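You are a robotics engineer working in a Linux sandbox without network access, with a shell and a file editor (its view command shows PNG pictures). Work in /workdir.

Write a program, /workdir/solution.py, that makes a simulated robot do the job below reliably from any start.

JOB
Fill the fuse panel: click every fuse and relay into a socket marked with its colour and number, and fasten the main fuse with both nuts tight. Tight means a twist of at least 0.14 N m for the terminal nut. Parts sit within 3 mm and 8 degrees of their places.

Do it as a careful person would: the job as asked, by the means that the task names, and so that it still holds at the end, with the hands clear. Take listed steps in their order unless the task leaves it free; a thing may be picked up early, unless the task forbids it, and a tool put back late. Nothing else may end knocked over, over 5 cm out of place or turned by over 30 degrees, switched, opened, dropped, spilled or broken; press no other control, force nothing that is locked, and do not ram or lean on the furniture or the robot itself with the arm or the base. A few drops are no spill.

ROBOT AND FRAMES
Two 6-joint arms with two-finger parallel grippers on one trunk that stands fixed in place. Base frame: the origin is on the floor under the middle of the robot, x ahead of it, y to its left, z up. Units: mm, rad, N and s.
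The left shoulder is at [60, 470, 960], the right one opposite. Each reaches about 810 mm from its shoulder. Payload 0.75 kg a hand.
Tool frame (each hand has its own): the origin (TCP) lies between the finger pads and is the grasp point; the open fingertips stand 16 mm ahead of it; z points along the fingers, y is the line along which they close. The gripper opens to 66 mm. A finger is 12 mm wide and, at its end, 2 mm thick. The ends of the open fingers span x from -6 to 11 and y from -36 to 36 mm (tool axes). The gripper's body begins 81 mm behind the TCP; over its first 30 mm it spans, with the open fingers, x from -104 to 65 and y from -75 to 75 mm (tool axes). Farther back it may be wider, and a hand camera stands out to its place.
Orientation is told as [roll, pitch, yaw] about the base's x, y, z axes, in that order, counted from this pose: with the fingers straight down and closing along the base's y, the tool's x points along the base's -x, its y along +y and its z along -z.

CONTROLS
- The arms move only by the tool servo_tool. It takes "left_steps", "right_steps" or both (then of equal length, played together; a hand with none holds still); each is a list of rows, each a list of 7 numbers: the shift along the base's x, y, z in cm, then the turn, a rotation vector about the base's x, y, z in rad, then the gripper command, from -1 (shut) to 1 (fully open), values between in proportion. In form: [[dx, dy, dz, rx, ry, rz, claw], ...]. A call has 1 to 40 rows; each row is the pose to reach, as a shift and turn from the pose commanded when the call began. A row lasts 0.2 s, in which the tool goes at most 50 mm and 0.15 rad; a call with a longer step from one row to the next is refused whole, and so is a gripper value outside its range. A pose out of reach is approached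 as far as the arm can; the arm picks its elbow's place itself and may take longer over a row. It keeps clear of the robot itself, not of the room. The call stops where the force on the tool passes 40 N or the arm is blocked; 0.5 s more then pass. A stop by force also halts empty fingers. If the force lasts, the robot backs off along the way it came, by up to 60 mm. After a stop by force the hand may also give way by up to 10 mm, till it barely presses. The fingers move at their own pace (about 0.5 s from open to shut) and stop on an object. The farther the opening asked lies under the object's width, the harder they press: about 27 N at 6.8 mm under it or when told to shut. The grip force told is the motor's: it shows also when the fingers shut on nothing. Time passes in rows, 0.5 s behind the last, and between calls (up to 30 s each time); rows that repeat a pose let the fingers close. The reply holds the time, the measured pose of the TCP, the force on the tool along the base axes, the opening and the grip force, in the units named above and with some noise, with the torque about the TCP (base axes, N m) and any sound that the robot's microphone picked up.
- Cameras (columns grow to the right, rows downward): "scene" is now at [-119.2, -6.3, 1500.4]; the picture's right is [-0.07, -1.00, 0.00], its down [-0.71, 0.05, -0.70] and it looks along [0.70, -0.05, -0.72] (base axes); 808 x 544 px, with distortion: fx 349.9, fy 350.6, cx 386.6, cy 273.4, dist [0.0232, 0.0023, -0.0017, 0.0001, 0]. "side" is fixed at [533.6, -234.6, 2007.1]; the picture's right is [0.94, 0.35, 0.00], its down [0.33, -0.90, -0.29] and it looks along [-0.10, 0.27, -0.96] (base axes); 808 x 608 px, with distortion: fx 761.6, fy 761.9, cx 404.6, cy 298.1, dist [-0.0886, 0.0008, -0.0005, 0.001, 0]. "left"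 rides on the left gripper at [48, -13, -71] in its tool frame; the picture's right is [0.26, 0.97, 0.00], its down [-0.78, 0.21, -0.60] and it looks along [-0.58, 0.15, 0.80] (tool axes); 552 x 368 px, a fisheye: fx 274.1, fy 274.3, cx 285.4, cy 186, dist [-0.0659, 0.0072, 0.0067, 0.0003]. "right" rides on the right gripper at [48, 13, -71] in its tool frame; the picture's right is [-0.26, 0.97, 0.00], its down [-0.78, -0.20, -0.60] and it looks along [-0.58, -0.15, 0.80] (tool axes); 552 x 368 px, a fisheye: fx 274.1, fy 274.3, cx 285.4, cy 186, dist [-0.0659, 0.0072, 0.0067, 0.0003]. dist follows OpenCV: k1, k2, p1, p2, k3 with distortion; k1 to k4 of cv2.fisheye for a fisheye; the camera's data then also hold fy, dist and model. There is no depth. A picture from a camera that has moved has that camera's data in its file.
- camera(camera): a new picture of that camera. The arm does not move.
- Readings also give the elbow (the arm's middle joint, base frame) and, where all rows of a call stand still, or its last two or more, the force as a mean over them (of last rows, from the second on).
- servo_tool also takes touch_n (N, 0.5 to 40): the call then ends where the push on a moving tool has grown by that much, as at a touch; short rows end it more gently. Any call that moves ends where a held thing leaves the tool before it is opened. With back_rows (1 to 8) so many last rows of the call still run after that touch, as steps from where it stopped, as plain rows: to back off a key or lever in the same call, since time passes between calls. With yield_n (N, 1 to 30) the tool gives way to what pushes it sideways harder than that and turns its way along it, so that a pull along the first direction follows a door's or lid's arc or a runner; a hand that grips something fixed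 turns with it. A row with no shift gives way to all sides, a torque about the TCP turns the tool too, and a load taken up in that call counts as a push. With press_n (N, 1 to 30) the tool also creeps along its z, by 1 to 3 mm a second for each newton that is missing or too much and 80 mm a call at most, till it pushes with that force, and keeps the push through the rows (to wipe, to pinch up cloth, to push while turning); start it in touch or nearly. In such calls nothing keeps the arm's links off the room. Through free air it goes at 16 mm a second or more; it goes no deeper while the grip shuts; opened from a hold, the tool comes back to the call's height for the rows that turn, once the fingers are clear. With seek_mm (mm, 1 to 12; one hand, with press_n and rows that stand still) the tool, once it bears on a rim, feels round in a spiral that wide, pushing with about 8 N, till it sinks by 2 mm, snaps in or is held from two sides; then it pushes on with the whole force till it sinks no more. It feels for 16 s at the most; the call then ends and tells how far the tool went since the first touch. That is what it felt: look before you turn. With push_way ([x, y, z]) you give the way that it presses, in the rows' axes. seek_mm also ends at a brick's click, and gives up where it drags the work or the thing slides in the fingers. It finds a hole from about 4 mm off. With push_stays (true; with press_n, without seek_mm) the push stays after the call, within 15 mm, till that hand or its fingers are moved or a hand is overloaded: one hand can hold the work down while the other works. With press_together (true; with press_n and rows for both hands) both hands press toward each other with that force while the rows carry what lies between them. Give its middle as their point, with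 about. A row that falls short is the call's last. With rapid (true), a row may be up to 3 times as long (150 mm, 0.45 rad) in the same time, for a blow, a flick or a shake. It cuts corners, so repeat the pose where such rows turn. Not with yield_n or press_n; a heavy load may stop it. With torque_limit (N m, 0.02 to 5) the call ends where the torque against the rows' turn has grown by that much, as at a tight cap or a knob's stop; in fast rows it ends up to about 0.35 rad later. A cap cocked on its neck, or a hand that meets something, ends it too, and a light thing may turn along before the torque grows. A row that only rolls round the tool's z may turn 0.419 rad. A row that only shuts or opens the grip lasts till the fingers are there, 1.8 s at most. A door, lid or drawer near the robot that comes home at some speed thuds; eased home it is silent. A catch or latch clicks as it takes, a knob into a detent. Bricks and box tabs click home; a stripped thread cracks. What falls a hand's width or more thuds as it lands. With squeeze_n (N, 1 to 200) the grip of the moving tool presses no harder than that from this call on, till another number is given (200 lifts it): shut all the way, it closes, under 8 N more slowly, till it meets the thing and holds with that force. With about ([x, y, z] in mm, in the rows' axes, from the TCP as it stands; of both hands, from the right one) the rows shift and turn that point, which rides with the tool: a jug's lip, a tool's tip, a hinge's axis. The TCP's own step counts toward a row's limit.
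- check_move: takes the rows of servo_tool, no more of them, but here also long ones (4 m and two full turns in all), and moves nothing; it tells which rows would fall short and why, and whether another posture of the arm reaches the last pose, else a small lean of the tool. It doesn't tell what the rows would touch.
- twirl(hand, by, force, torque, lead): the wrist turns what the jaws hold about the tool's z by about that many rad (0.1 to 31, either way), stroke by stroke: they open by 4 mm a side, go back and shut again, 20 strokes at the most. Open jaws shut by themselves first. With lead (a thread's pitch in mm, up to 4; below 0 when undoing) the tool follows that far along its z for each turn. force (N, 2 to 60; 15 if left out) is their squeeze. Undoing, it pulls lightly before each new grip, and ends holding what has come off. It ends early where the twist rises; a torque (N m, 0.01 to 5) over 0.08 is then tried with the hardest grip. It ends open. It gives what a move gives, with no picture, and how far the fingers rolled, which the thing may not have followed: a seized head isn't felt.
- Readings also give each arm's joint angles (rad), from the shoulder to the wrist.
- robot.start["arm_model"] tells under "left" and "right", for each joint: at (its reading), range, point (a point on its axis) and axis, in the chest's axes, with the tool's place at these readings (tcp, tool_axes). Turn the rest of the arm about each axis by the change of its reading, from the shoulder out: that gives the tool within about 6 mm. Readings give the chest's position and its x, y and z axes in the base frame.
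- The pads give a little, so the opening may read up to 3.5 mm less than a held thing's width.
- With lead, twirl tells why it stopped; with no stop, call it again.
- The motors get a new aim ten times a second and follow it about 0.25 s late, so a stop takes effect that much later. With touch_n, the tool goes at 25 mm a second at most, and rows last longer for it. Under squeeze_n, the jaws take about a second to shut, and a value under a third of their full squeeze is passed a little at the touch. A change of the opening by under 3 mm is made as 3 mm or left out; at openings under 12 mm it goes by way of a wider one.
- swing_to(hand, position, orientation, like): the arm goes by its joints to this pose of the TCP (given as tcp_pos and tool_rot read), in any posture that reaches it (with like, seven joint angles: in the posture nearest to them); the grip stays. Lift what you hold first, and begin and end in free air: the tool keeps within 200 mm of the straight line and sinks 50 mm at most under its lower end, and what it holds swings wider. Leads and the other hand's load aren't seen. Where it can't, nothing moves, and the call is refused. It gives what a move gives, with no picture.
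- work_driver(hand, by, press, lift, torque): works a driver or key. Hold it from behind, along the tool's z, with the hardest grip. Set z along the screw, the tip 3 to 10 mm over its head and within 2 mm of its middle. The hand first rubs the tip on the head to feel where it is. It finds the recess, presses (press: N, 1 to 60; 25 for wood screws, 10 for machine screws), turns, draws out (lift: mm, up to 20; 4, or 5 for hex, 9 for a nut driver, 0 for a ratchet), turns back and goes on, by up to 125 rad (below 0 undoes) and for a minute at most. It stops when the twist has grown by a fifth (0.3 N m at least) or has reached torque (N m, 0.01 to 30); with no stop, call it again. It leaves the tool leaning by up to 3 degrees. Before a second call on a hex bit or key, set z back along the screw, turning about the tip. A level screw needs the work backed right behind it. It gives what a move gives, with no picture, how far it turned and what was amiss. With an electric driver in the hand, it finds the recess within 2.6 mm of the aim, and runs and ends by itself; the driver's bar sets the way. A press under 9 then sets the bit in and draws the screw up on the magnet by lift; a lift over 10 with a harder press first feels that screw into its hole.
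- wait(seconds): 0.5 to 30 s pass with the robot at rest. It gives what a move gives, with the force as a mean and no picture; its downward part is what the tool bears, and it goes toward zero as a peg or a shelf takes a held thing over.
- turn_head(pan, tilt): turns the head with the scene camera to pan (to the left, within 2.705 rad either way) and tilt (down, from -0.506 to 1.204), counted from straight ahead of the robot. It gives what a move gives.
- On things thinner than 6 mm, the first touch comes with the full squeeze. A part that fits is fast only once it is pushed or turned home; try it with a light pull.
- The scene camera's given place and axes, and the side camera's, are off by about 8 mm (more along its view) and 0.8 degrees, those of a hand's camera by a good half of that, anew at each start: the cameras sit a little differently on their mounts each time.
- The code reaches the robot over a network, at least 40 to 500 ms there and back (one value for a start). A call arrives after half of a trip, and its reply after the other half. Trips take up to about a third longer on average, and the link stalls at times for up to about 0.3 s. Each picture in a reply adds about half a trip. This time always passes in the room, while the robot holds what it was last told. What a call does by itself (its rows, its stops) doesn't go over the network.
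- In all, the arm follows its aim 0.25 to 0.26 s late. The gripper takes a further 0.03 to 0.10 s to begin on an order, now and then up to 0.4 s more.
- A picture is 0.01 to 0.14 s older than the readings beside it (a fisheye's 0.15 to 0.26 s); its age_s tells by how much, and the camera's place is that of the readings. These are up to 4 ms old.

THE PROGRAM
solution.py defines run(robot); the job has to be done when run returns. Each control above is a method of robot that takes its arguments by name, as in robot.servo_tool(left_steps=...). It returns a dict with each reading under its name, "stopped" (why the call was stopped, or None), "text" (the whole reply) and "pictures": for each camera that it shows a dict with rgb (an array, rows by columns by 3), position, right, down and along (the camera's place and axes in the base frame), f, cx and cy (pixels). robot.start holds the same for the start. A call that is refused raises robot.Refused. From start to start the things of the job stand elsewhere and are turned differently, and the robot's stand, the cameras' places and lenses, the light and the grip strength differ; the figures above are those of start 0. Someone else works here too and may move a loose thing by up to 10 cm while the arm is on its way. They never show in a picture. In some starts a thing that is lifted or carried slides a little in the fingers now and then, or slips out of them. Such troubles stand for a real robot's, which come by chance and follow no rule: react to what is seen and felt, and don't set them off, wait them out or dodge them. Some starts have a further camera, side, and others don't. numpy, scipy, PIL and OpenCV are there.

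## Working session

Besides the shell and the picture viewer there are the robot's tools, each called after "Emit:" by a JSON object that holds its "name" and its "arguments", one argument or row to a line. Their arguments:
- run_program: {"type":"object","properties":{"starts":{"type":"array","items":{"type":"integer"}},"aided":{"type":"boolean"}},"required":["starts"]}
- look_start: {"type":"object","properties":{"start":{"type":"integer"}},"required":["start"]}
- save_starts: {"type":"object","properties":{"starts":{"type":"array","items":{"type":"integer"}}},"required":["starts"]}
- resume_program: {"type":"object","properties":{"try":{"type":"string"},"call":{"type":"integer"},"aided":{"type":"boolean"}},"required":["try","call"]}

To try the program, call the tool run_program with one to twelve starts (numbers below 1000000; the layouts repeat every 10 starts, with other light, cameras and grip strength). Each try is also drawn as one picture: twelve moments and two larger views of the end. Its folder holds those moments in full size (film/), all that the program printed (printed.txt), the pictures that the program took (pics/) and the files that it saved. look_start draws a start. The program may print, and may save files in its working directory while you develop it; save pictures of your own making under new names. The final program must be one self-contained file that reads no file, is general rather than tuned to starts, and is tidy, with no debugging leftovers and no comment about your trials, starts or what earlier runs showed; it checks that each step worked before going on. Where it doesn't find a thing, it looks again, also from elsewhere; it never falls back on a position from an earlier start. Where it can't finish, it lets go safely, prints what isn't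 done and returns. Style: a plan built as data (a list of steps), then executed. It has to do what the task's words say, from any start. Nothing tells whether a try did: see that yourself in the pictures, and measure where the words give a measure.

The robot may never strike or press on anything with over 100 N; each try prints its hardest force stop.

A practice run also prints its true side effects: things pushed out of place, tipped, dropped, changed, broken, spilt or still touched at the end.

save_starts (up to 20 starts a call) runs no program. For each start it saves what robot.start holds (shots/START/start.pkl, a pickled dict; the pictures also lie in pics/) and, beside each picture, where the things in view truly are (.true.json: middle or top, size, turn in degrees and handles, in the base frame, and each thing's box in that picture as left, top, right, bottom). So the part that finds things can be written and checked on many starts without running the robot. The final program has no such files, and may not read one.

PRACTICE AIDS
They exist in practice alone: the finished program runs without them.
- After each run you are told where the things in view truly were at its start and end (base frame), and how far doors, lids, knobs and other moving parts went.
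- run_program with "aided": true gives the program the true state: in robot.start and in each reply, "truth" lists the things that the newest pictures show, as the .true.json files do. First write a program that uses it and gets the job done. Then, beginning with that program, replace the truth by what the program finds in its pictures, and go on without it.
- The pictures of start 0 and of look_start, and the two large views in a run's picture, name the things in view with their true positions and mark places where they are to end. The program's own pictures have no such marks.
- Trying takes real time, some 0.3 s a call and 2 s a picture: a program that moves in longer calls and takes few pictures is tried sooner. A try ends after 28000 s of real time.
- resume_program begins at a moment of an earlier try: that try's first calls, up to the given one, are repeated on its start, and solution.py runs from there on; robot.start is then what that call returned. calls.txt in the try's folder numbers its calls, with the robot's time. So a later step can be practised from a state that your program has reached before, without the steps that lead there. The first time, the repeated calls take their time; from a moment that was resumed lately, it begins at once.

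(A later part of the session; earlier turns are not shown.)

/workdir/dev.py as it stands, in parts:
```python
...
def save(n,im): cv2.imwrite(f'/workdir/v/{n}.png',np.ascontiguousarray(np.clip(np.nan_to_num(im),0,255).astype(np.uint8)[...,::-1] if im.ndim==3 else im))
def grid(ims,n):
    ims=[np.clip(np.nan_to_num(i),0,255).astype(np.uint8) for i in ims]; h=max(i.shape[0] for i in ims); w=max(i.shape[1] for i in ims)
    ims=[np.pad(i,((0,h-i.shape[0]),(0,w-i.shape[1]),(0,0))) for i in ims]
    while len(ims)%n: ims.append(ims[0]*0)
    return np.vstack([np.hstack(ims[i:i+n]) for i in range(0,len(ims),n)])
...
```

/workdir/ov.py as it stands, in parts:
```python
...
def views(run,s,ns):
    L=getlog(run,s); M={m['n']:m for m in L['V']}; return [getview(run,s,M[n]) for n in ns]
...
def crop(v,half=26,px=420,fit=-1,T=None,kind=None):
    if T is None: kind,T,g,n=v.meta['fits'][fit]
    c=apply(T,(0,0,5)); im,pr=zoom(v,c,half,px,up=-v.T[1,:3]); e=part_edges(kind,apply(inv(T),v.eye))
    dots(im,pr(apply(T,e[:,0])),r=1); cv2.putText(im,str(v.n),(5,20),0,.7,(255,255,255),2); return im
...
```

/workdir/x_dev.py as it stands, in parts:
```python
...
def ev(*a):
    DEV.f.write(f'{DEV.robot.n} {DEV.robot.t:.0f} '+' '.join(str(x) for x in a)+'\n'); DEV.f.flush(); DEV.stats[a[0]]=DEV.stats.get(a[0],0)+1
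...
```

```bash
cd /workdir && cat > sm.py <<'E'
import sys,glob,collections,re
AB={'TROUBLE':'T','LIFTOFF':'L','FIND':'F','TRACKFAIL':'t','DRAG':'D','ASIDE':'A','HOVERFAIL':'H','RECHECK':'R','rebase':'b','STOP':'S','FAILED':'X','CRASH':'CRASH','pick':'p','press':'i'}
def short(t):
    t=' '.join(t); m=re.match(r'click a (\w)\w+ into socket (\d+)',t)
    return m.group(1)+m.group(2) if m else {'put':'main','fas':'nut'+t[-1],'cle':'end','cal':'cal','fin':'find','rea':'lab','ins':'insp'}.get(t[:3],t[:6])
for d in sorted(glob.glob(f'/workdir/runs/{int(sys.argv[1]):03d}_start*')):
    try: E=[l.split() for l in open(d+'/ev.txt')]
    except Exception: print(d[-8:],'no log'); continue
    E=[e for e in E if len(e)>2 and e[0].isdigit()]; st=[i for i,e in enumerate(E) if e[2]=='STEP']+[len(E)-1]; out=[]
    for a,b in zip(st,st[1:]):
        c=collections.Counter(AB[e[2]] for e in E[a:b+1] if e[2] in AB); name=short(E[a][3:]); dt=float(E[b][1])-float(E[a][1])
        odd={k:v for k,v in c.items() if k not in'pi' or v>2}
        if odd: out.append(f"{name}@{E[a][0]}:{dt:.0f}s "+''.join(f'{k}{v if v>1 else ""}' for k,v in c.items()))
    print(d.split('_start')[1],f'[{E[-1][1]}s]',' | '.join(out))
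E
python sm.py 14; cat runs/014_start23/printed.txt | tail; tail -3 runs/014_start23/ev.txt; ls runs | grep 014
```

```text
20 [3923s] b6@161:7s DTX | b4@182:168s p2i6L | b2@259:124s DFp2i3 | b1@302:91s p3Hti2 | r17@341:81s pi3 | r14@415:1348s p4t6F7T3D4X | c13@963:710s p9T4i22L10t2DAX | c12@1174:310s p7T16bHt2FDX | c11@1325:373s pT28A4X
21 [230s] 
22 [253s] 
23 [266s] 
24 [3818s] b5@195:145s p5t2F2i2 | r14@444:51s p2Ti | c12@486:808s pt4F3DT2X | c10@878:87s p3Ti | c9@919:920s p2t4D2F3T2X | c12@1307:815s F5p3t3T2DX
25 [4546s] find@51:225s t2 | b8@174:153s p7Tti | b4@335:237s p3i8L2 | b3@406:104s p2i3 | r17@505:3340s p11t30F20b64i3LAT8D4X
26 [3415s] b7@142:103s p2i2L | r17@339:120s p2i2L | r14@435:101s p3Ti | c12@513:221s pi10L3 | c10@581:121s p15t13i | c9@642:676s p14t11T2i25L9AX | main@828:65s p2Ti | nut1@855:479s pi5L2 | nut2@1063:177s pi5L2TX | nut2@1117:220s TX | nut2@1224:59s TX
27 [4438s] b5@265:1250s p3i55L19AtFTX | b1@589:115s p2i4L | r17@632:108s p2i2L | r14@729:2105s p6T6i27L9H2A2t5F10D4X
28 [4562s] b6@175:109s DFp2i2 | b2@283:113s p2i3 | r14@422:1202s p5t3F5T4SDX | c10@976:368s p2tT27A4X | c9@1173:224s p24t25F4TAX | r14@1255:1371s F7t9D4T3X
29 [3621s] b4@226:85s p3tFi | b3@266:89s p2i2L | r17@351:101s p2i2L | r15@411:95s p3Ti | r14@454:559s p6i19L15TAX | c13@648:102s p2i3 | c12@687:768s pi33L23TAX | c10@924:75s p3ti | r14@978:88s pi3L2 | c12@1010:114s p4Tti2 | nut2@1248:401s pbi3L
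117 266 detect black relay 1.01,0.54,0.52 -85,-283,-1 0.00,0.01,1.00
117 266 detect black main 1.10 -34,168,-5 0.00,-0.00,1.00
117 266 detect brass nut 1.14,1.05 76,-273,-2 -0.00,-0.00,1.00
014_start20
014_start21
014_start22
014_start23
014_start24
014_start25
014_start26
014_start27
014_start28
014_start29
```

```bash
cd /workdir && free -m; nproc; cat /sys/fs/cgroup/memory.max 2>/dev/null; dmesg 2>/dev/null | tail -5; tail -2 runs/014_start21/ev.txt runs/014_start22/ev.txt; cat > e.sh <<'E'
#!/bin/bash
# e.sh run start from to [grep -v pattern]
awk -v a=$3 -v b=$4 '$1>=a && $1<=b' /workdir/runs/$(printf %03d $1)_start$2/ev.txt | grep -Ev "${5:-^zzz}" | sed 's/ cartridge/ cart/; s/stopped in row [0-9]* ([a-z]* hand)//' | cut -c1-${6:-190}
E
chmod +x e.sh; ./e.sh 14 20 415 520
```

```text
               total        used        free      shared  buff/cache   available
Mem:            3984         384        3616          13         217        3600
Swap:              0           0           0
2
415 1182 STEP click a relay into socket 14
415 1182 pick black relay right 22 -80,-258,1 lean30h az173 sl60 -> -16,-75,12 lean30h az-120 
418 1195 track black relay 57/78 3.7,1.2,-0.7 0.6,0.0,1.2 panel 60/63 -0.2,0.0,0.3
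420 1197 track black relay 39/66 0.0,-0.2,-0.5 0.3,-0.2,-1.0 panel 34/34 -0.2,0.0,0.5
422 1201 grip op 20.8 F 33.1 -74.6,-254.9,-0.7
424 1203 gauge black relay 30/38 32/34 n2 -0.7,-1.4,-2.3 2.3,-0.0,0.7 op 20.8 panel 49/52 -0.4,0.3,0.4
424 1203 put black relay -16,-75,12 lean30h az-125
428 1216 gauge black relay 25/34 37/50 n2 -1.3,-0.2,-0.9 0.5,-7.9,2.0 op 20.8 panel 196/207 -0.3,0.2,0.3
429 1219 release black relay -14.4,-72.0,13.2 0.2,-0.1,60.0 F 9.5,9.6,-0.8
431 1223 pick black relay left 26 -14,-72,24 lean33h az150 sl49 -> 59,85,-3 lean33h az90 last
434 1235 TRACKFAIL black relay 34/72 0.3,-0.9,-0.1 -0.1,0.2,4.8 panel 155/162 0.1,-0.1,-0.2
434 1235 undetected black relay 
434 1235 FIND black relay -14,-72,24
439 1252 track pink cart 40/45 3.4,0.2,-0.0 -0.0,0.0,-0.8 panel 254/286 0.1,0.2,0.2
439 1252 track red cart 28/45 2.5,1.0,-0.4 -0.0,0.1,-1.5 panel 287/319 -0.1,-0.1,0.1
439 1252 detect black relay 0.79 -5,-127,-6 0.00,-0.00,1.00
439 1252 stock 2 ['5,215', '6,-219'] []
439 1252 found -5,-127,-6 0.00,-0.00,1.00 True
439 1252 pick black relay right 26 -5,-127,-6 lean45l az-91 sl42 -> -16,-45,12 lean45l az-165 
441 1259 TRACKFAIL black relay 15/97 -2.7,-2.8,-1.0 0.0,0.1,-5.8 panel 86/170 -0.9,-0.3,-0.3
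441 1259 undetected black relay 
441 1259 FIND black relay -5,-127,-6
447 1272 track brass nut 60/67 3.5,0.0,0.0 0.0,0.0,-0.0 panel 128/148 -0.4,0.3,0.1
447 1272 undetected black relay 
447 1272 undetected black relay 0.51
447 1272 stock 3 ['5,215', '3,-218'] ['black relay']
464 1307 undetected black relay 0.62,0.52
464 1307 undetected black relay 0.62,0.52
464 1307 stock 8 ['5,215', '4,-217'] ['black relay']tail: option used in invalid context -- 2
```

```bash
cd /workdir && for s in 24 25 27 28 29; do echo == $s; awk '/STEP click a relay/{c++} c>=1' runs/014_start$s/ev.txt | grep -E 'TRACKFAIL|TROUBLE' | head -4 | cut -c1-150; done
```

```text
== 24
451 1087 TROUBLE the fingers do not get down to the black relay
489 1170 TRACKFAIL red cartridge 27/75 0.6,-1.5,-2.3 0.0,0.0,-4.1 
564 1322 TRACKFAIL red cartridge 49/132 -7.3,0.4,-0.4 -0.1,0.1,5.1 
566 1354 TRACKFAIL red cartridge 20/75 -0.8,-0.3,-1.4 0.0,-0.0,-1.8 
== 25
524 1242 TRACKFAIL black relay 36/78 -1.6,4.5,-0.2 -0.0,0.1,4.2 panel 195/256 -0.7,-0.1,0.4
531 1270 TRACKFAIL black relay 18/99 -0.9,-0.7,-3.0 -1.9,-2.5,-1.4 
638 1504 TRACKFAIL black relay 32/77 -2.0,1.6,-0.0 -0.1,-0.0,6.0 panel 140/184 -1.3,-0.1,-1.7
645 1534 TRACKFAIL black relay 18/99 -0.2,-3.3,0.6 0.0,-0.2,-3.2 
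== 27
736 2348 TROUBLE the fingers do not get down to the black relay
887 3002 TRACKFAIL black relay 34/107 3.1,-3.2,0.6 -0.0,-0.0,3.0 panel 174/186 0.8,0.6,0.9
1040 3291 TROUBLE the black relay is not to be found
1048 3341 TRACKFAIL black relay 26/82 -1.1,-4.5,0.5 0.0,0.0,1.3 panel 201/227 1.4,1.2,1.0
== 28
441 1244 TRACKFAIL black relay 24/78 -0.6,0.1,-0.2 0.0,0.1,-0.8 panel 144/157 0.4,-0.1,-0.9
456 1289 TROUBLE the fingers closed to 0 mm on the black relay
460 1294 TRACKFAIL black relay 20/44 -1.6,0.8,-1.9 -0.4,2.9,-0.1 
587 1605 TROUBLE the right arm was stopped: stopped in row 5 (right hand): the force on the tool passed its limit at 40 N (the readings are from after
== 29
418 997 TROUBLE the fingers do not get down to the white relay
639 1624 TROUBLE no way was found for the black relay
899 2490 TROUBLE no way was found for the pink cartridge
927 2546 TRACKFAIL yellow cartridge 24/36 -1.4,3.4,0.6 -0.0,-0.0,-3.1 
```

```bash
cd /workdir && python ov.py crop 14 20 418 420 424 428 434 441
```

```text
(no output)
```

View /workdir/v/o.png

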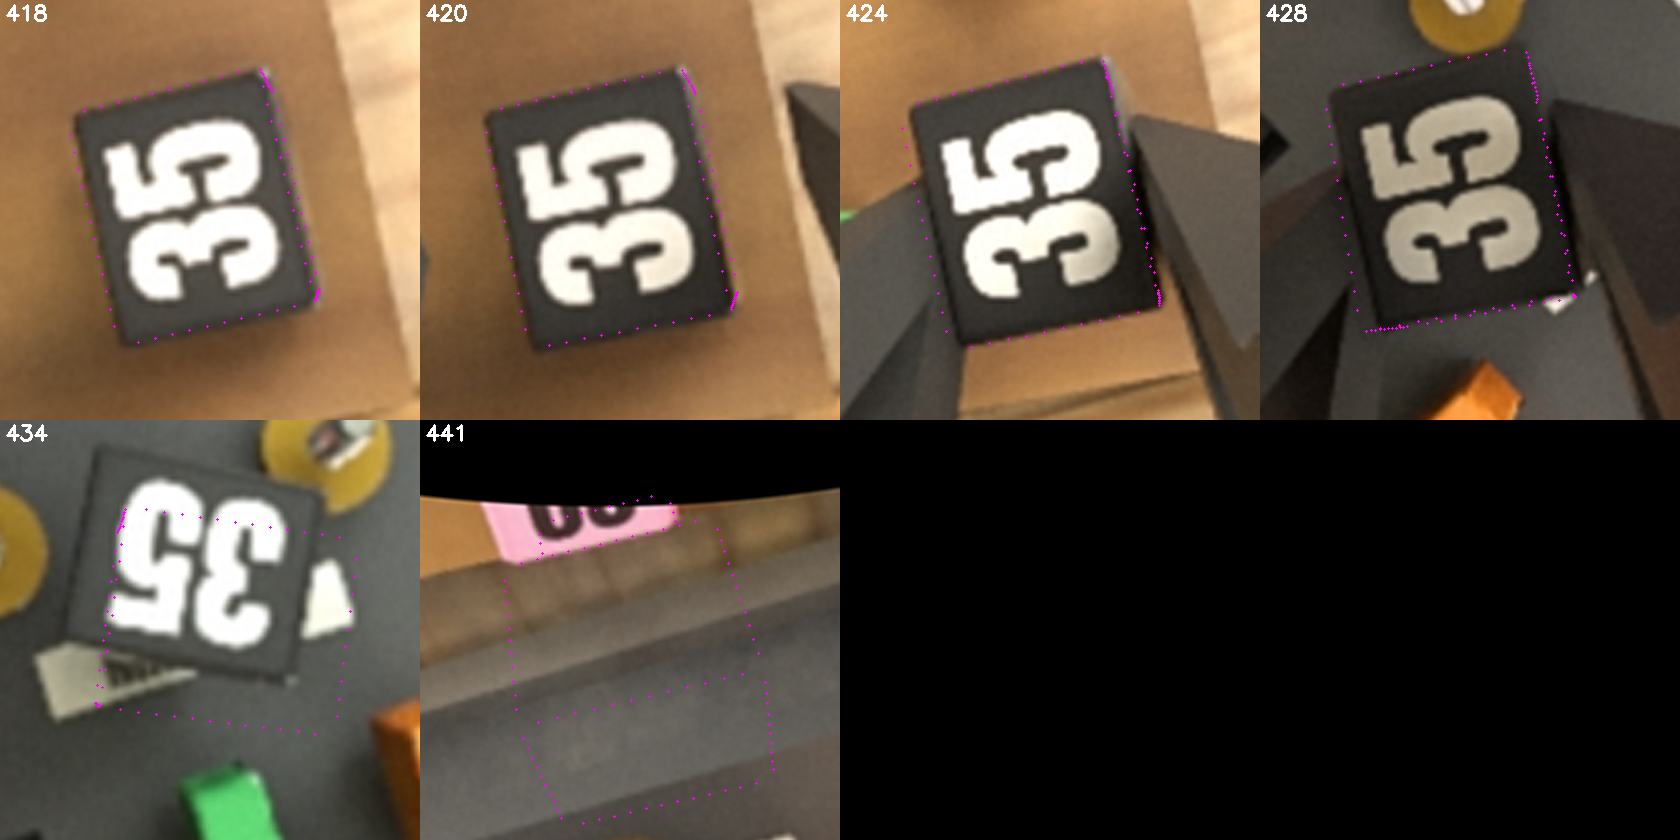

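```bash
cd /workdir && ./e.sh 14 27 265 345 'LIFTOFF|HEARD' 170 | head -40; echo; ./e.sh 14 29 454 520 'LIFTOFF|HEARD' 170 | head -24
```

```text
265 599 STEP click a blade into socket 5
265 599 pick yellow blade left 29 -90,358,-26 lean42l az104 sl82 -> -48,-11,-7 lean48h az90 last
267 604 track yellow blade 37/56 0.8,0.3,-1.1 0.1,-0.0,-0.8 
269 606 track yellow blade 30/31 0.6,-0.1,0.8 0.1,-0.1,1.7 
271 609 grip op 27.9 F 30.0 -89.5,360.2,-26.5
273 610 gauge yellow blade 27/27 42/42 n2 1.6,0.0,3.0 0.3,16.0,-0.6 op 27.9 
276 618 gauge yellow blade 43/43 43/43 n2 0.3,-0.0,0.4 0.0,0.2,-0.2 op 27.9 panel 283/314 -0.3,0.1,0.0
279 638 press yellow blade lean33h az91 1.9,-1.6,15.6 -0.6,-0.3,-0.0 => 2.0,-2.0,14.7 -1.3,-1.2,0.5  F 5,-3,7 
281 639 gauge yellow blade 44/45 44/45 n2 -1.0,-0.0,2.9 0.5,0.5,0.7 op 27.9 panel 291/321 0.0,0.0,-0.1
284 642 gauge yellow blade 45/45 45/45 n2 -0.1,-0.0,0.1 0.0,0.0,-0.0 op 27.9 panel 293/326 -0.3,0.4,0.1
287 662 press yellow blade lean32h az89 0.1,0.3,11.9 0.0,0.1,0.2 => 0.1,-1.9,9.5 -0.8,-0.8,-0.2  F -1,2,10 
289 680 press yellow blade lean33h az92 0.1,-1.9,9.5 -0.8,-0.8,-0.2 => 2.9,-3.8,8.9 -2.5,-2.5,-0.2  F -3,-1,9 
291 694 press yellow blade lean36h az88 2.9,-3.8,8.9 -2.5,-2.5,-0.2 => 3.7,-14.8,-6.8 -5.1,-0.9,-1.1  F -1,1,1 sank
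293 696 gauge yellow blade 18/43 62/70 n10 8.0,-0.1,4.8 0.5,5.9,-0.5 op 27.9 panel 250/300 0.0,0.2,-0.1
296 699 gauge yellow blade 20/36 21/36 n2 0.3,0.1,-0.2 -0.1,0.0,0.1 op 27.9 panel 256/311 -0.5,0.2,-0.0
299 720 press yellow blade lean25h az86 -1.3,-0.2,11.5 0.1,0.3,-0.3 => 0.5,-0.3,-8.6 -0.6,0.0,-0.6  F -10,7,13 
301 739 press yellow blade lean27h az93 0.5,-0.3,-8.6 -0.6,0.0,-0.6 => 4.9,-2.7,-7.9 -2.1,-2.4,1.8  F 10,-3,9 
303 758 press yellow blade lean29h az96 4.9,-2.7,-7.9 -2.1,-2.4,1.8 => 6.6,-5.1,-6.9 -3.7,-3.9,2.1  F 4,-4,7 
305 760 gauge yellow blade 53/70 53/70 n2 -0.8,-0.4,1.5 0.2,-0.1,0.5 op 27.9 panel 273/326 0.1,0.3,-0.3
308 762 gauge yellow blade 51/70 54/70 n2 0.2,-0.1,-0.1 -0.0,0.0,0.1 op 27.9 panel 250/309 -0.6,0.2,0.1
311 784 press yellow blade lean26h az87 -1.9,-0.2,12.3 0.1,0.4,-0.4 => -0.0,-0.9,-9.8 -0.7,-0.6,-0.3  F 4,-2,6 
313 802 press yellow blade lean27h az92 -0.0,-0.9,-9.8 -0.7,-0.6,-0.3 => 2.0,-3.1,-9.3 -2.3,-2.2,0.7  F 4,-4,6 
315 821 press yellow blade lean29h az95 2.0,-3.1,-9.3 -2.3,-2.2,0.7 => 3.9,-5.1,-8.2 -3.9,-4.2,0.7  F 4,-4,7 
317 823 gauge yellow blade 52/70 52/70 n2 0.5,0.3,-1.3 0.5,-0.1,0.2 op 27.9 panel 275/330 0.4,-0.1,-0.3
320 826 gauge yellow blade 55/70 67/70 n2 0.1,-0.1,-0.0 -0.1,0.1,0.3 op 27.9 panel 245/304 -0.6,0.2,0.0
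323 847 press yellow blade lean25h az86 -1.3,0.9,11.0 0.5,0.4,-0.1 => 1.5,-0.8,-8.3 -0.4,0.1,0.5  F 2,0,11 
325 865 press yellow blade lean26h az89 1.5,-0.8,-8.3 -0.4,0.1,0.5 => 2.8,-2.3,-8.2 -1.2,-1.1,0.9  F -2,5,8 
327 884 press yellow blade lean28h az93 2.8,-2.3,-8.2 -1.2,-1.1,0.9 => 6.2,-4.5,-7.7 -2.7,-2.7,2.5  F 4,-1,6 
329 886 gauge yellow blade 55/70 55/70 n2 -0.9,-0.2,1.7 0.3,0.0,0.2 op 27.9 panel 263/319 0.3,0.1,-0.5
332 889 gauge yellow blade 54/70 55/70 n2 0.2,0.2,-0.2 -0.1,0.0,0.1 op 27.9 panel 250/311 -0.5,0.6,0.1
335 911 press yellow blade lean26h az88 -1.1,0.0,12.2 0.1,0.2,-0.1 => 2.0,-0.8,-10.1 -0.8,-1.3,0.3  F 9,-5,7 
337 930 press yellow blade lean28h az92 2.0,-0.8,-10.1 -0.8,-1.3,0.3 => 4.2,-4.0,-9.4 -2.8,-3.1,0.5  F 7,-8,8 
339 948 press yellow blade lean29h az95 4.2,-4.0,-9.4 -2.8,-3.1,0.5 => 6.2,-5.8,-8.4 -4.5,-4.8,0.8  F 4,-4,7 
341 950 gauge yellow blade 54/70 54/70 n2 -0.8,-0.2,1.6 0.5,-0.1,0.1 op 27.9 panel 273/328 0.3,-0.2,-0.2
344 953 gauge yellow blade 53/70 53/70 n2 0.0,-0.0,-0.1 -0.0,0.1,0.1 op 27.9 panel 247/310 -0.5,0.3,0.1

454 1077 STEP click a relay into socket 14
454 1077 pick black relay left 26 17,-234,-1 lean48l az99 sl10 -> 59,85,-3 lean48l az90 last
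456 1083 track black relay 46/61 1.1,-0.5,2.7 -0.2,0.1,-1.1 
458 1084 track black relay 62/74 -0.5,0.8,0.9 -0.1,-0.2,-0.7 
460 1088 grip op 24.9 F 29.0 19.1,-233.4,1.8
462 1090 gauge black relay 52/72 54/73 n2 0.6,-0.1,0.1 0.5,-0.7,1.0 op 24.9 
465 1095 gauge black relay 36/64 52/73 n2 2.7,-0.4,0.8 -0.1,12.5,0.2 op 24.9 panel 153/159 0.2,0.4,0.8
468 1117 press black relay lean62l az92 -1.3,-0.4,12.1 0.1,0.0,-0.1 => -4.3,-0.1,9.6 -2.3,-0.5,0.7  F -5,-1,11 
470 1119 gauge black relay 53/78 52/77 n2 -0.3,0.2,0.8 0.5,0.2,-0.0 op 24.9 panel 136/145 -0.4,-0.1,-0.8
473 1121 gauge black relay 51/77 50/77 n2 -0.1,-0.1,0.1 0.0,-0.0,-0.0 op 24.9 panel 153/158 -0.2,0.3,0.4
476 1142 press black relay lean62l az92 -0.2,0.3,12.2 0.1,-0.1,-0.6 => -2.7,-1.8,8.6 -1.9,-1.4,0.0  F -7,0,12 
478 1160 press black relay lean64l az92 -2.7,-1.8,8.6 -1.9,-1.4,0.0 => -3.5,-2.8,7.9 -4.3,-2.9,-1.0  F -6,-1,13 
480 1179 press black relay lean67l az94 -3.5,-2.8,7.9 -4.3,-2.9,-1.0 => -4.0,-4.7,7.0 -6.6,-5.0,0.1  F 4,-2,9 
482 1181 gauge black relay 61/76 61/76 n2 -1.3,0.4,3.1 -1.2,0.3,-1.4 op 24.9 panel 153/155 -0.1,0.4,-0.4
485 1183 gauge black relay 43/60 46/60 n2 0.1,-0.1,-0.1 0.1,0.1,0.1 op 24.9 panel 156/157 -0.2,0.4,0.4
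488 1204 press black relay lean62l az91 -0.9,0.4,12.7 0.2,0.1,-0.4 => 1.4,-0.9,4.7 -1.7,-1.5,-0.2  F 10,3,7 
490 1223 press black relay lean63l az93 1.4,-0.9,4.7 -1.7,-1.5,-0.2 => 3.7,-0.8,4.9 -3.0,-3.0,1.2  F 9,3,7 
492 1241 press black relay lean65l az91 3.7,-0.8,4.9 -3.0,-3.0,1.2 => -1.6,-0.8,4.9 -4.7,-4.3,-1.9  F -2,1,9 
494 1243 gauge black relay 52/62 51/62 n2 0.1,0.2,-0.5 -0.1,0.8,-1.2 op 24.9 panel 141/144 0.1,0.2,-0.2
494 1243 put black relay -44,229,0 lean29h az90
497 1252 gauge black relay 42/62 41/62 n2 0.1,-0.2,-0.2 0.1,0.0,0.2 op 24.9 
499 1255 release black relay -41.3,228.4,2.1 -90.1,-0.7,-0.6 F -0.7,0.2,7.2
501 1258 pick black relay left 26 -41,240,0 lean48h az90 sl100 -> 59,85,-3 lean42l az90 last
503 1259 track black relay 77/104 -1.0,8.0,0.6 0.4,-0.1,0.5 
```

```bash
cd /workdir && cat > t36.py <<'E'
import glob,sys,re,numpy as np,collections
run=int(sys.argv[1]); rows=[]
for d in sorted(glob.glob(f'runs/{run:03d}_start*')):
    pressed=False; s=d.split('start')[1]
    for l in open(d+'/ev.txt'):
        e=l.split()
        if len(e)<3: continue
        if e[2]=='grip': pressed=False; k=0
        if e[2]=='press': pressed=True
        if e[2]=='gauge' and not pressed:
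            k+=1; a,b=[tuple(map(int,x.split('/'))) for x in e[5:7]]; rows.append((s,e[0],e[3],e[4],k,a,b,e[8],e[9]))
print(len(rows))
for r in rows:
    a,b=r[5:7]; t=np.array(r[7].split(','),float)
    if b[0]>1.25*a[0] or a[0]<.55*a[1] or np.abs(t).max()>3.5: print(r[0],r[1],r[2][:3],r[3][:4],r[4],'%d/%d'%a,'%d/%d'%b,r[7],r[8])
E
python t36.py 14 | cut -c1-90 | paste - - | column -t | head -70
```

```text
bash: column: command not found
```

```bash
cd /workdir && python t36.py 14 | cut -c1-90 | paste - - | head -60
```

```text
435	20 175 yel blad 2 35/41 49/56 7.3,0.4,2.2 -0.3,-5.1,-0.8
20 207 ora blad 2 56/81 73/85 -2.9,0.6,7.2 -1.7,13.4,-1.6	20 293 yel blad 2 53/89 68/91 -2.0,0.9,4.1 0.2,6.4,0.0
20 311 gre blad 1 7/71 25/68 -0.0,0.0,0.0 0.0,0.0,0.0	20 314 gre blad 2 7/73 22/54 -2.0,0.2,-1.5 -0.3,42.9,0.6
20 317 gre blad 3 18/67 20/68 -0.0,0.0,0.0 0.0,0.0,0.0	20 428 bla rela 2 25/34 37/50 -1.3,-0.2,-0.9 0.5,-7.9,2.0
20 972 red cart 1 22/29 33/34 2.0,-0.5,1.7 5.7,5.8,-0.5	20 1012 red cart 1 17/22 23/23 -2.8,0.0,1.3 0.7,2.3,-1.1
20 1055 red cart 1 13/17 17/17 -2.7,-0.2,0.7 0.1,-2.4,-1.0	20 1069 red cart 1 26/41 34/40 -0.9,-0.0,-0.8 -0.1,-3.8,0.0
20 1194 pin cart 2 22/30 29/30 -1.0,0.0,1.4 -0.8,-3.1,-1.7	20 1229 pin cart 7 17/30 28/29 -0.0,0.1,-0.3 0.1,-1.6,0.2
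20 1286 pin cart 15 17/26 27/47 6.3,0.2,4.2 3.1,-1.3,-3.5	20 1293 pin cart 16 23/46 39/51 -3.6,0.1,0.1 6.6,19.2,-1.3
20 1296 pin cart 17 22/51 53/73 8.0,-0.7,0.1 1.7,3.4,2.3	20 1371 gre cart 7 6/9 11/11 1.3,0.2,-2.2 -0.1,1.2,0.5
20 1499 gre cart 25 9/10 15/17 1.8,-0.6,-0.8 -2.0,6.0,-2.9	24 218 yel blad 1 25/46 53/80 -4.3,0.5,3.4 0.8,-65.7,-0.6
24 221 yel blad 2 30/80 47/54 -2.4,0.2,-3.0 -0.5,63.3,1.1	25 195 ora blad 1 35/65 50/70 -2.2,0.3,-0.6 3.1,-25.0,-3.4
25 205 ora blad 3 38/80 38/86 -0.6,0.2,-0.4 -0.5,0.1,1.1	25 299 red blad 2 51/83 67/83 -0.2,0.2,0.3 0.6,-3.7,1.0
25 315 yel blad 2 51/89 64/88 1.8,-0.6,-1.5 1.1,5.6,0.7	25 514 bla rela 1 27/57 51/57 -4.0,-1.1,-0.2 -0.3,14.5,3.5
25 617 bla rela 1 44/55 48/55 -3.7,0.4,-2.6 -2.1,-0.3,-0.5	26 153 gre blad 2 78/114 99/115 -0.1,0.1,0.6 -2.5,4.1,-1.2
26 521 pin cart 1 26/28 34/36 1.5,0.3,4.1 -0.8,13.0,-0.3	26 684 pin cart 2 6/9 18/23 0.3,1.0,-1.8 -0.1,-2.0,1.8
26 701 pin cart 2 25/34 35/45 0.7,0.2,2.3 -0.7,-3.4,0.9	27 273 yel blad 1 27/27 42/42 1.6,0.0,3.0 0.3,16.0,-0.6
27 687 blu rela 2 30/46 43/46 -0.1,0.1,0.8 -0.3,2.2,-0.3	27 763 bla rela 1 40/64 54/64 0.4,-0.5,2.4 0.2,-3.6,0.2
28 122 ora blad 2 46/79 75/78 0.2,-0.3,0.6 0.5,-8.4,0.5	28 934 red cart 2 23/38 34/47 1.5,-0.4,0.5 0.3,-5.1,2.1
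28 953 pin cart 2 20/27 27/27 0.1,0.0,-0.1 -0.8,2.1,1.1	28 1252 yel cart 28 5/57 36/75 -1.1,-0.0,-1.1 -0.3,-3.3,0.7
29 122 ora blad 2 47/76 59/76 -0.4,-0.0,0.4 -1.9,3.8,-0.5	29 465 bla rela 2 36/64 52/73 2.7,-0.4,0.8 -0.1,12.5,0.2
29 674 red cart 1 23/47 50/51 5.3,-0.4,-1.4 -1.0,-0.1,-3.0	29 695 pin cart 1 25/29 33/36 1.5,0.1,3.5 0.5,12.6,0.3
29 1035 pin cart 2 12/13 19/28 3.8,0.2,1.8 -0.9,-6.2,1.2	29 1086 bra nut 1 24/38 32/36 0.3,0.0,-6.4 -0.8,-1.1,-1.3
29 1257 bra nut 1 39/43 32/42 -1.2,-0.2,-3.9 0.3,-0.2,0.2	
```

```bash
cd /workdir && cat > t37.py <<'E'
from ov import *
run=int(sys.argv[1]); fit=int(sys.argv[2]); ims=[]
for a in sys.argv[3:]:
    s,n=map(int,a.split(':')); v=views(run,s,[n])[0]; v.rgb=np.where(v.hidden[...,None],v.rgb*.75+(0,0,40),v.rgb).astype(np.float32); v.n=a; ims.append(crop(v,30,330,fit) if v.meta['fits'] else np.zeros((330,330,3)))
save('o',grid(ims,min(5,len(ims))))
E
python t37.py 14 0 20:175 20:207 20:311 24:218 24:221 25:195 25:514 26:521 27:273 29:465 29:674 29:1086 26:684 20:1371 20:972 28:122 28:1252 25:617 20:1286 29:1035
```

```text
(no output)
```

View /workdir/v/o.png

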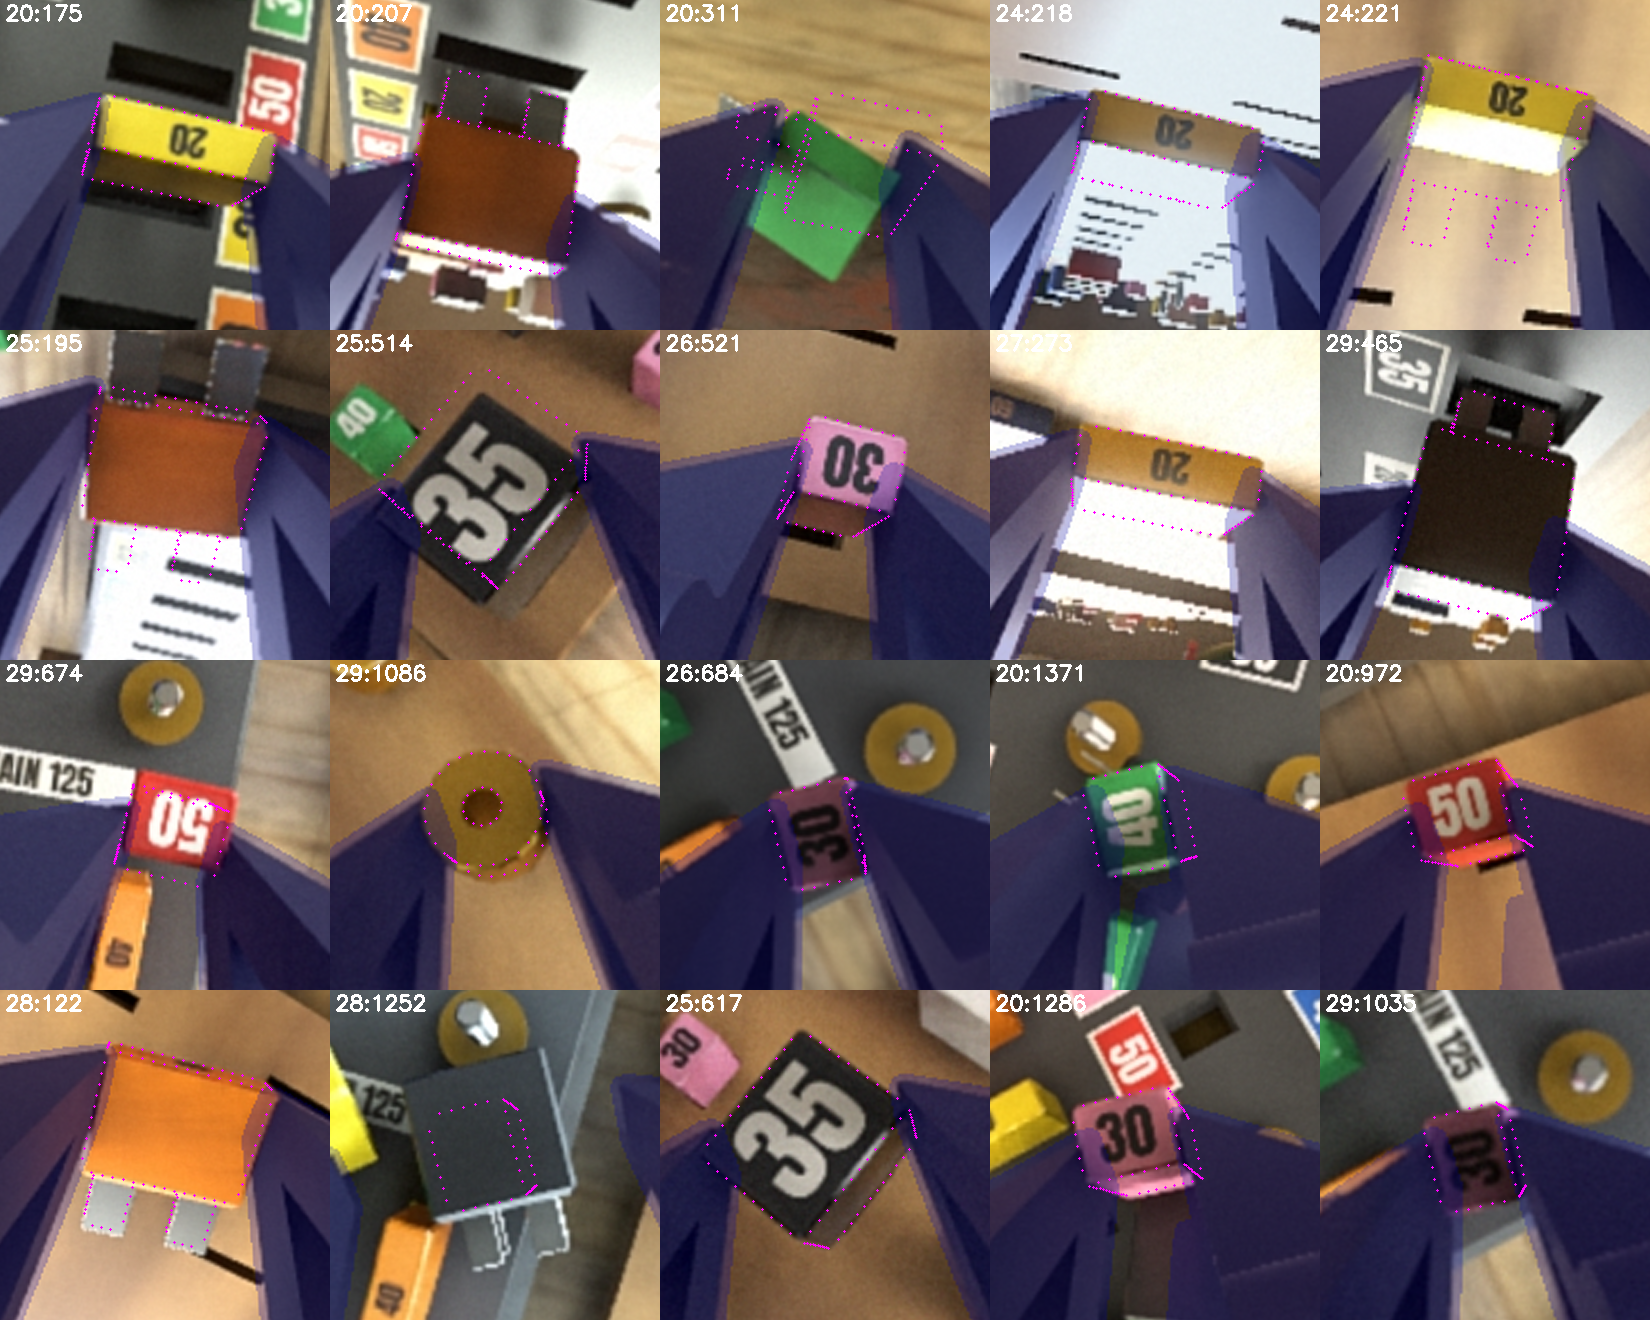

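```bash
cd /workdir && ./e.sh 14 24 486 500 'HEARD' 150 | head -12; echo; ./e.sh 14 26 581 600 'HEARD' 150 | head -16;  echo; ./e.sh 14 28 976 1010 'HEARD|BACKOFF' 150 | head -16; echo; ./e.sh 14 29 687 730 'HEARD|BACKOFF|LIFT' 160 | head -20
```

```text
486 1155 STEP click a cart into socket 12
486 1155 pick red cart right 15 -14,-218,-22 lean3h az-5 sl21 -> -95,-105,-24 lean3h az180 
489 1170 TRACKFAIL red cart 27/75 0.6,-1.5,-2.3 0.0,0.0,-4.1 
489 1170 undetected red cart 
489 1170 FIND red cart -14,-218,-22
493 1177 track yellow cart 44/75 -1.7,0.6,-0.1 -0.0,-0.0,0.8 
493 1177 track green cart 45/75 -4.1,1.4,0.1 -0.4,0.0,4.0 
493 1177 track brass nut 60/71 -1.9,0.7,-0.0 -0.8,4.1,0.3 panel 35/35 -0.8,0.5,0.1
493 1177 undetected red cart 
493 1177 undetected red cart 
493 1177 stock 2 ['-0,209', '-59,-400'] ['red cart']

581 1585 STEP click a cart into socket 10
581 1585 pick yellow cart right 12 96,-272,-13 lean24h az-173 sl59 -> -16,-105,0 lean24h az-105 
584 1596 TRACKFAIL yellow cart 24/24 -1.5,1.7,1.0 -0.0,0.0,1.0 
584 1596 detect yellow cart 1.33 94,-271,-11 -0.00,-0.00,1.00
584 1596 pick yellow cart right 12 94,-271,-11 lean24h az-172 sl60 -> -16,-105,0 lean24h az-105 
586 1599 TRACKFAIL yellow cart 24/24 -0.0,-0.2,0.7 0.0,0.0,-0.2 
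586 1599 detect yellow cart 1.34 94,-271,-10 -0.00,0.00,1.00
586 1599 pick yellow cart right 12 94,-271,-10 lean24h az-172 sl60 -> -16,-105,0 lean24h az-105 
588 1602 TRACKFAIL yellow cart 24/24 0.2,0.0,0.7 0.0,0.0,-0.5 
588 1602 detect yellow cart 1.35 94,-271,-11 -0.00,0.00,1.00
588 1602 pick yellow cart right 12 94,-271,-11 lean24h az-173 sl60 -> -16,-105,0 lean24h az-105 
590 1605 TRACKFAIL yellow cart 24/24 0.1,0.1,0.6 -0.0,0.0,0.1 
590 1605 detect yellow cart 1.35 94,-271,-11 -0.00,-0.00,1.00
590 1605 pick yellow cart right 12 94,-271,-11 lean24h az-172 sl60 -> -16,-105,0 lean24h az-105 
592 1608 TRACKFAIL yellow cart 24/24 -0.2,-0.0,0.4 0.0,-0.0,0.2 
592 1608 detect yellow cart 1.35 94,-271,-11 -0.00,0.00,1.00

976 2599 STEP click a cart into socket 10
976 2599 pick yellow cart right 12 62,-257,-12 lean27h az178 sl62 -> -16,-105,0 lean27h az-105 
979 2609 TRACKFAIL yellow cart 25/36 -0.5,0.4,0.1 0.1,-0.0,1.3 
979 2609 detect yellow cart 1.03 62,-257,-11 -0.00,0.00,1.00
979 2609 pick yellow cart right 12 62,-257,-11 lean27h az-178 sl64 -> -16,-105,0 lean27h az-105 
981 2612 track yellow cart 28/38 -0.2,-0.1,0.5 0.0,0.0,1.1 
983 2615 track yellow cart 27/38 0.3,-0.0,0.1 0.1,-0.0,-0.1 
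985 2619 grip op 11.0 F 32.9 62.0,-254.9,-4.5
987 2621 gauge yellow cart 16/16 17/17 n2 0.0,-0.0,0.7 -0.5,0.1,-0.2 op 11.0 
987 2621 put yellow cart -16,-105,0 lean27h az-104
991 2634 gauge yellow cart 13/16 16/17 n2 -0.1,0.1,0.2 -0.1,0.0,-0.2 op 10.8 panel 114/114 -0.1,0.5,0.2
993 2641 TROUBLE something is in the way under the yellow cart
995 2644 put yellow cart -16,-105,0 lean27h az-104
998 2647 gauge yellow cart 14/16 12/13 n2 -0.1,-0.1,0.1 0.0,-0.0,0.0 op 10.8 panel 115/115 -0.2,0.5,0.1
1000 2653 TROUBLE something is in the way under the yellow cart
1002 2657 put yellow cart -16,-105,0 lean27h az-104

687 1738 STEP click a cart into socket 12
687 1738 pick pink cart left 15 14,-185,-10 lean39h az94 sl21 -> 7,21,-11 lean39h az90 last
689 1741 track pink cart 35/38 -1.2,-0.4,0.6 0.0,-0.0,0.8 
691 1742 track pink cart 39/48 0.1,1.5,-0.2 -0.0,0.0,-1.1 
693 1745 grip op 14.1 F 28.7 13.3,-184.6,-1.9
695 1747 gauge pink cart 25/29 33/36 n2 1.5,0.1,3.5 0.5,12.6,0.3 op 14.0 
698 1752 gauge pink cart 23/25 27/28 n2 -0.0,-0.0,0.0 0.1,0.0,0.1 op 14.0 panel 175/177 -0.1,0.2,0.8
701 1772 press pink cart lean28h az91 -0.5,0.0,11.1 0.1,0.0,0.3 => 2.2,-4.2,8.1 -1.9,-1.3,-0.3  F 6,-3,10 
703 1773 gauge pink cart 33/48 27/28 n2 -0.2,3.4,0.6 -4.7,0.2,-1.0 op 13.9 panel 173/178 0.1,-0.2,-0.6
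706 1776 gauge pink cart 13/17 13/17 n2 -0.0,0.0,0.0 0.0,-0.0,-0.1 op 13.9 panel 176/181 0.2,-0.0,0.7
709 1796 press pink cart lean28h az101 -1.1,0.4,11.5 -0.1,0.1,-0.2 => 3.5,-3.2,7.9 -1.2,-1.5,-0.3  F 6,-3,8 
711 1815 press pink cart lean30h az104 3.5,-3.2,7.9 -1.2,-1.5,-0.3 => 8.0,-6.6,8.2 -3.0,-3.7,-0.7  F 11,-6,8 
713 1816 gauge pink cart 13/17 13/17 n2 -0.1,0.0,0.1 0.1,-0.0,-0.1 op 13.9 panel 160/162 0.2,-0.0,-0.3
716 1819 gauge pink cart 13/17 13/17 n2 -0.0,0.0,0.0 0.0,-0.0,-0.1 op 13.9 panel 173/175 0.2,0.1,0.9
719 1838 press pink cart lean27h az100 0.9,0.3,10.7 0.2,-0.3,-0.2 => 7.2,-4.4,8.1 -0.6,-1.3,-0.9  F -10,8,10 
721 1840 gauge pink cart 13/17 13/17 n2 -0.0,0.0,0.1 0.2,-0.0,-0.1 op 13.9 panel 159/163 -0.1,-0.2,-0.7
724 1842 gauge pink cart 13/17 13/17 n2 0.0,0.0,-0.0 0.0,0.0,-0.0 op 13.9 panel 173/178 0.2,0.3,1.5
727 1862 press pink cart lean28h az103 -0.8,0.1,11.0 -0.1,0.1,0.0 => 5.3,-5.4,8.2 -1.5,-1.7,1.6  F 10,-5,5 
729 1864 gauge pink cart 13/17 13/17 n2 0.0,0.0,-0.1 0.1,0.0,0.2 op 13.9 panel 164/170 -0.1,-0.3,-1.4
```

```bash
cd /workdir && ls && wc -l src/*.py && cat k.py && cat mk.sh
```

```text
cal.pkl
cal.py
cam.py
col.pkl
dev.py
e.sh
e10.py
e11.py
e12.py
e2.py
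e3.py
e5.py
e6.py
e8.py
e9.py
ed.py
exp_head.py
fake.py
fing.pkl
fing.py
fit.py
fr.py
fr2.py
geo.py
k.py
kin.py
mk.sh
mos.py
mos2.py
mos3.py
ov.py
pan.pkl
pan.py
pan2.py
pics
runs
sh.py
shots
sight.pkl
sm.py
solution.py
src
start0
t1.py
t10.py
t11.py
t12.py
t13.py
t14.py
t15.py
t16.py
t17.py
t18.py
t19.py
t2.py
t20.py
t21.py
t22.py
t23.py
t24.py
t25.py
t26.py
t27.py
t28.py
t29.py
t3.py
t30.py
t31.py
t32.py
t33.py
t34.py
t35.py
t36.py
t37.py
t4.py
t5.py
t6.py
t7.py
t8.py
t9.py
v
x_dev.py
x_head.py
x_lib.py
   123 src/a_geo.py
    91 src/b_model.py
   188 src/c_view.py
   255 src/d_arm.py
    74 src/e_panel.py
   116 src/f_room.py
   310 src/g_plan.py
   282 src/h_look.py
    52 src/i_move.py
   208 src/k_job.py
   195 src/l_hands.py
   164 src/m_job.py
  2058 total
T_MAX=3600
#!/bin/bash
# usage: mk.sh files... -> solution.py
cat "$@" | grep -v '^from \(geo\|kin\|base\) import' > /workdir/solution.py
```

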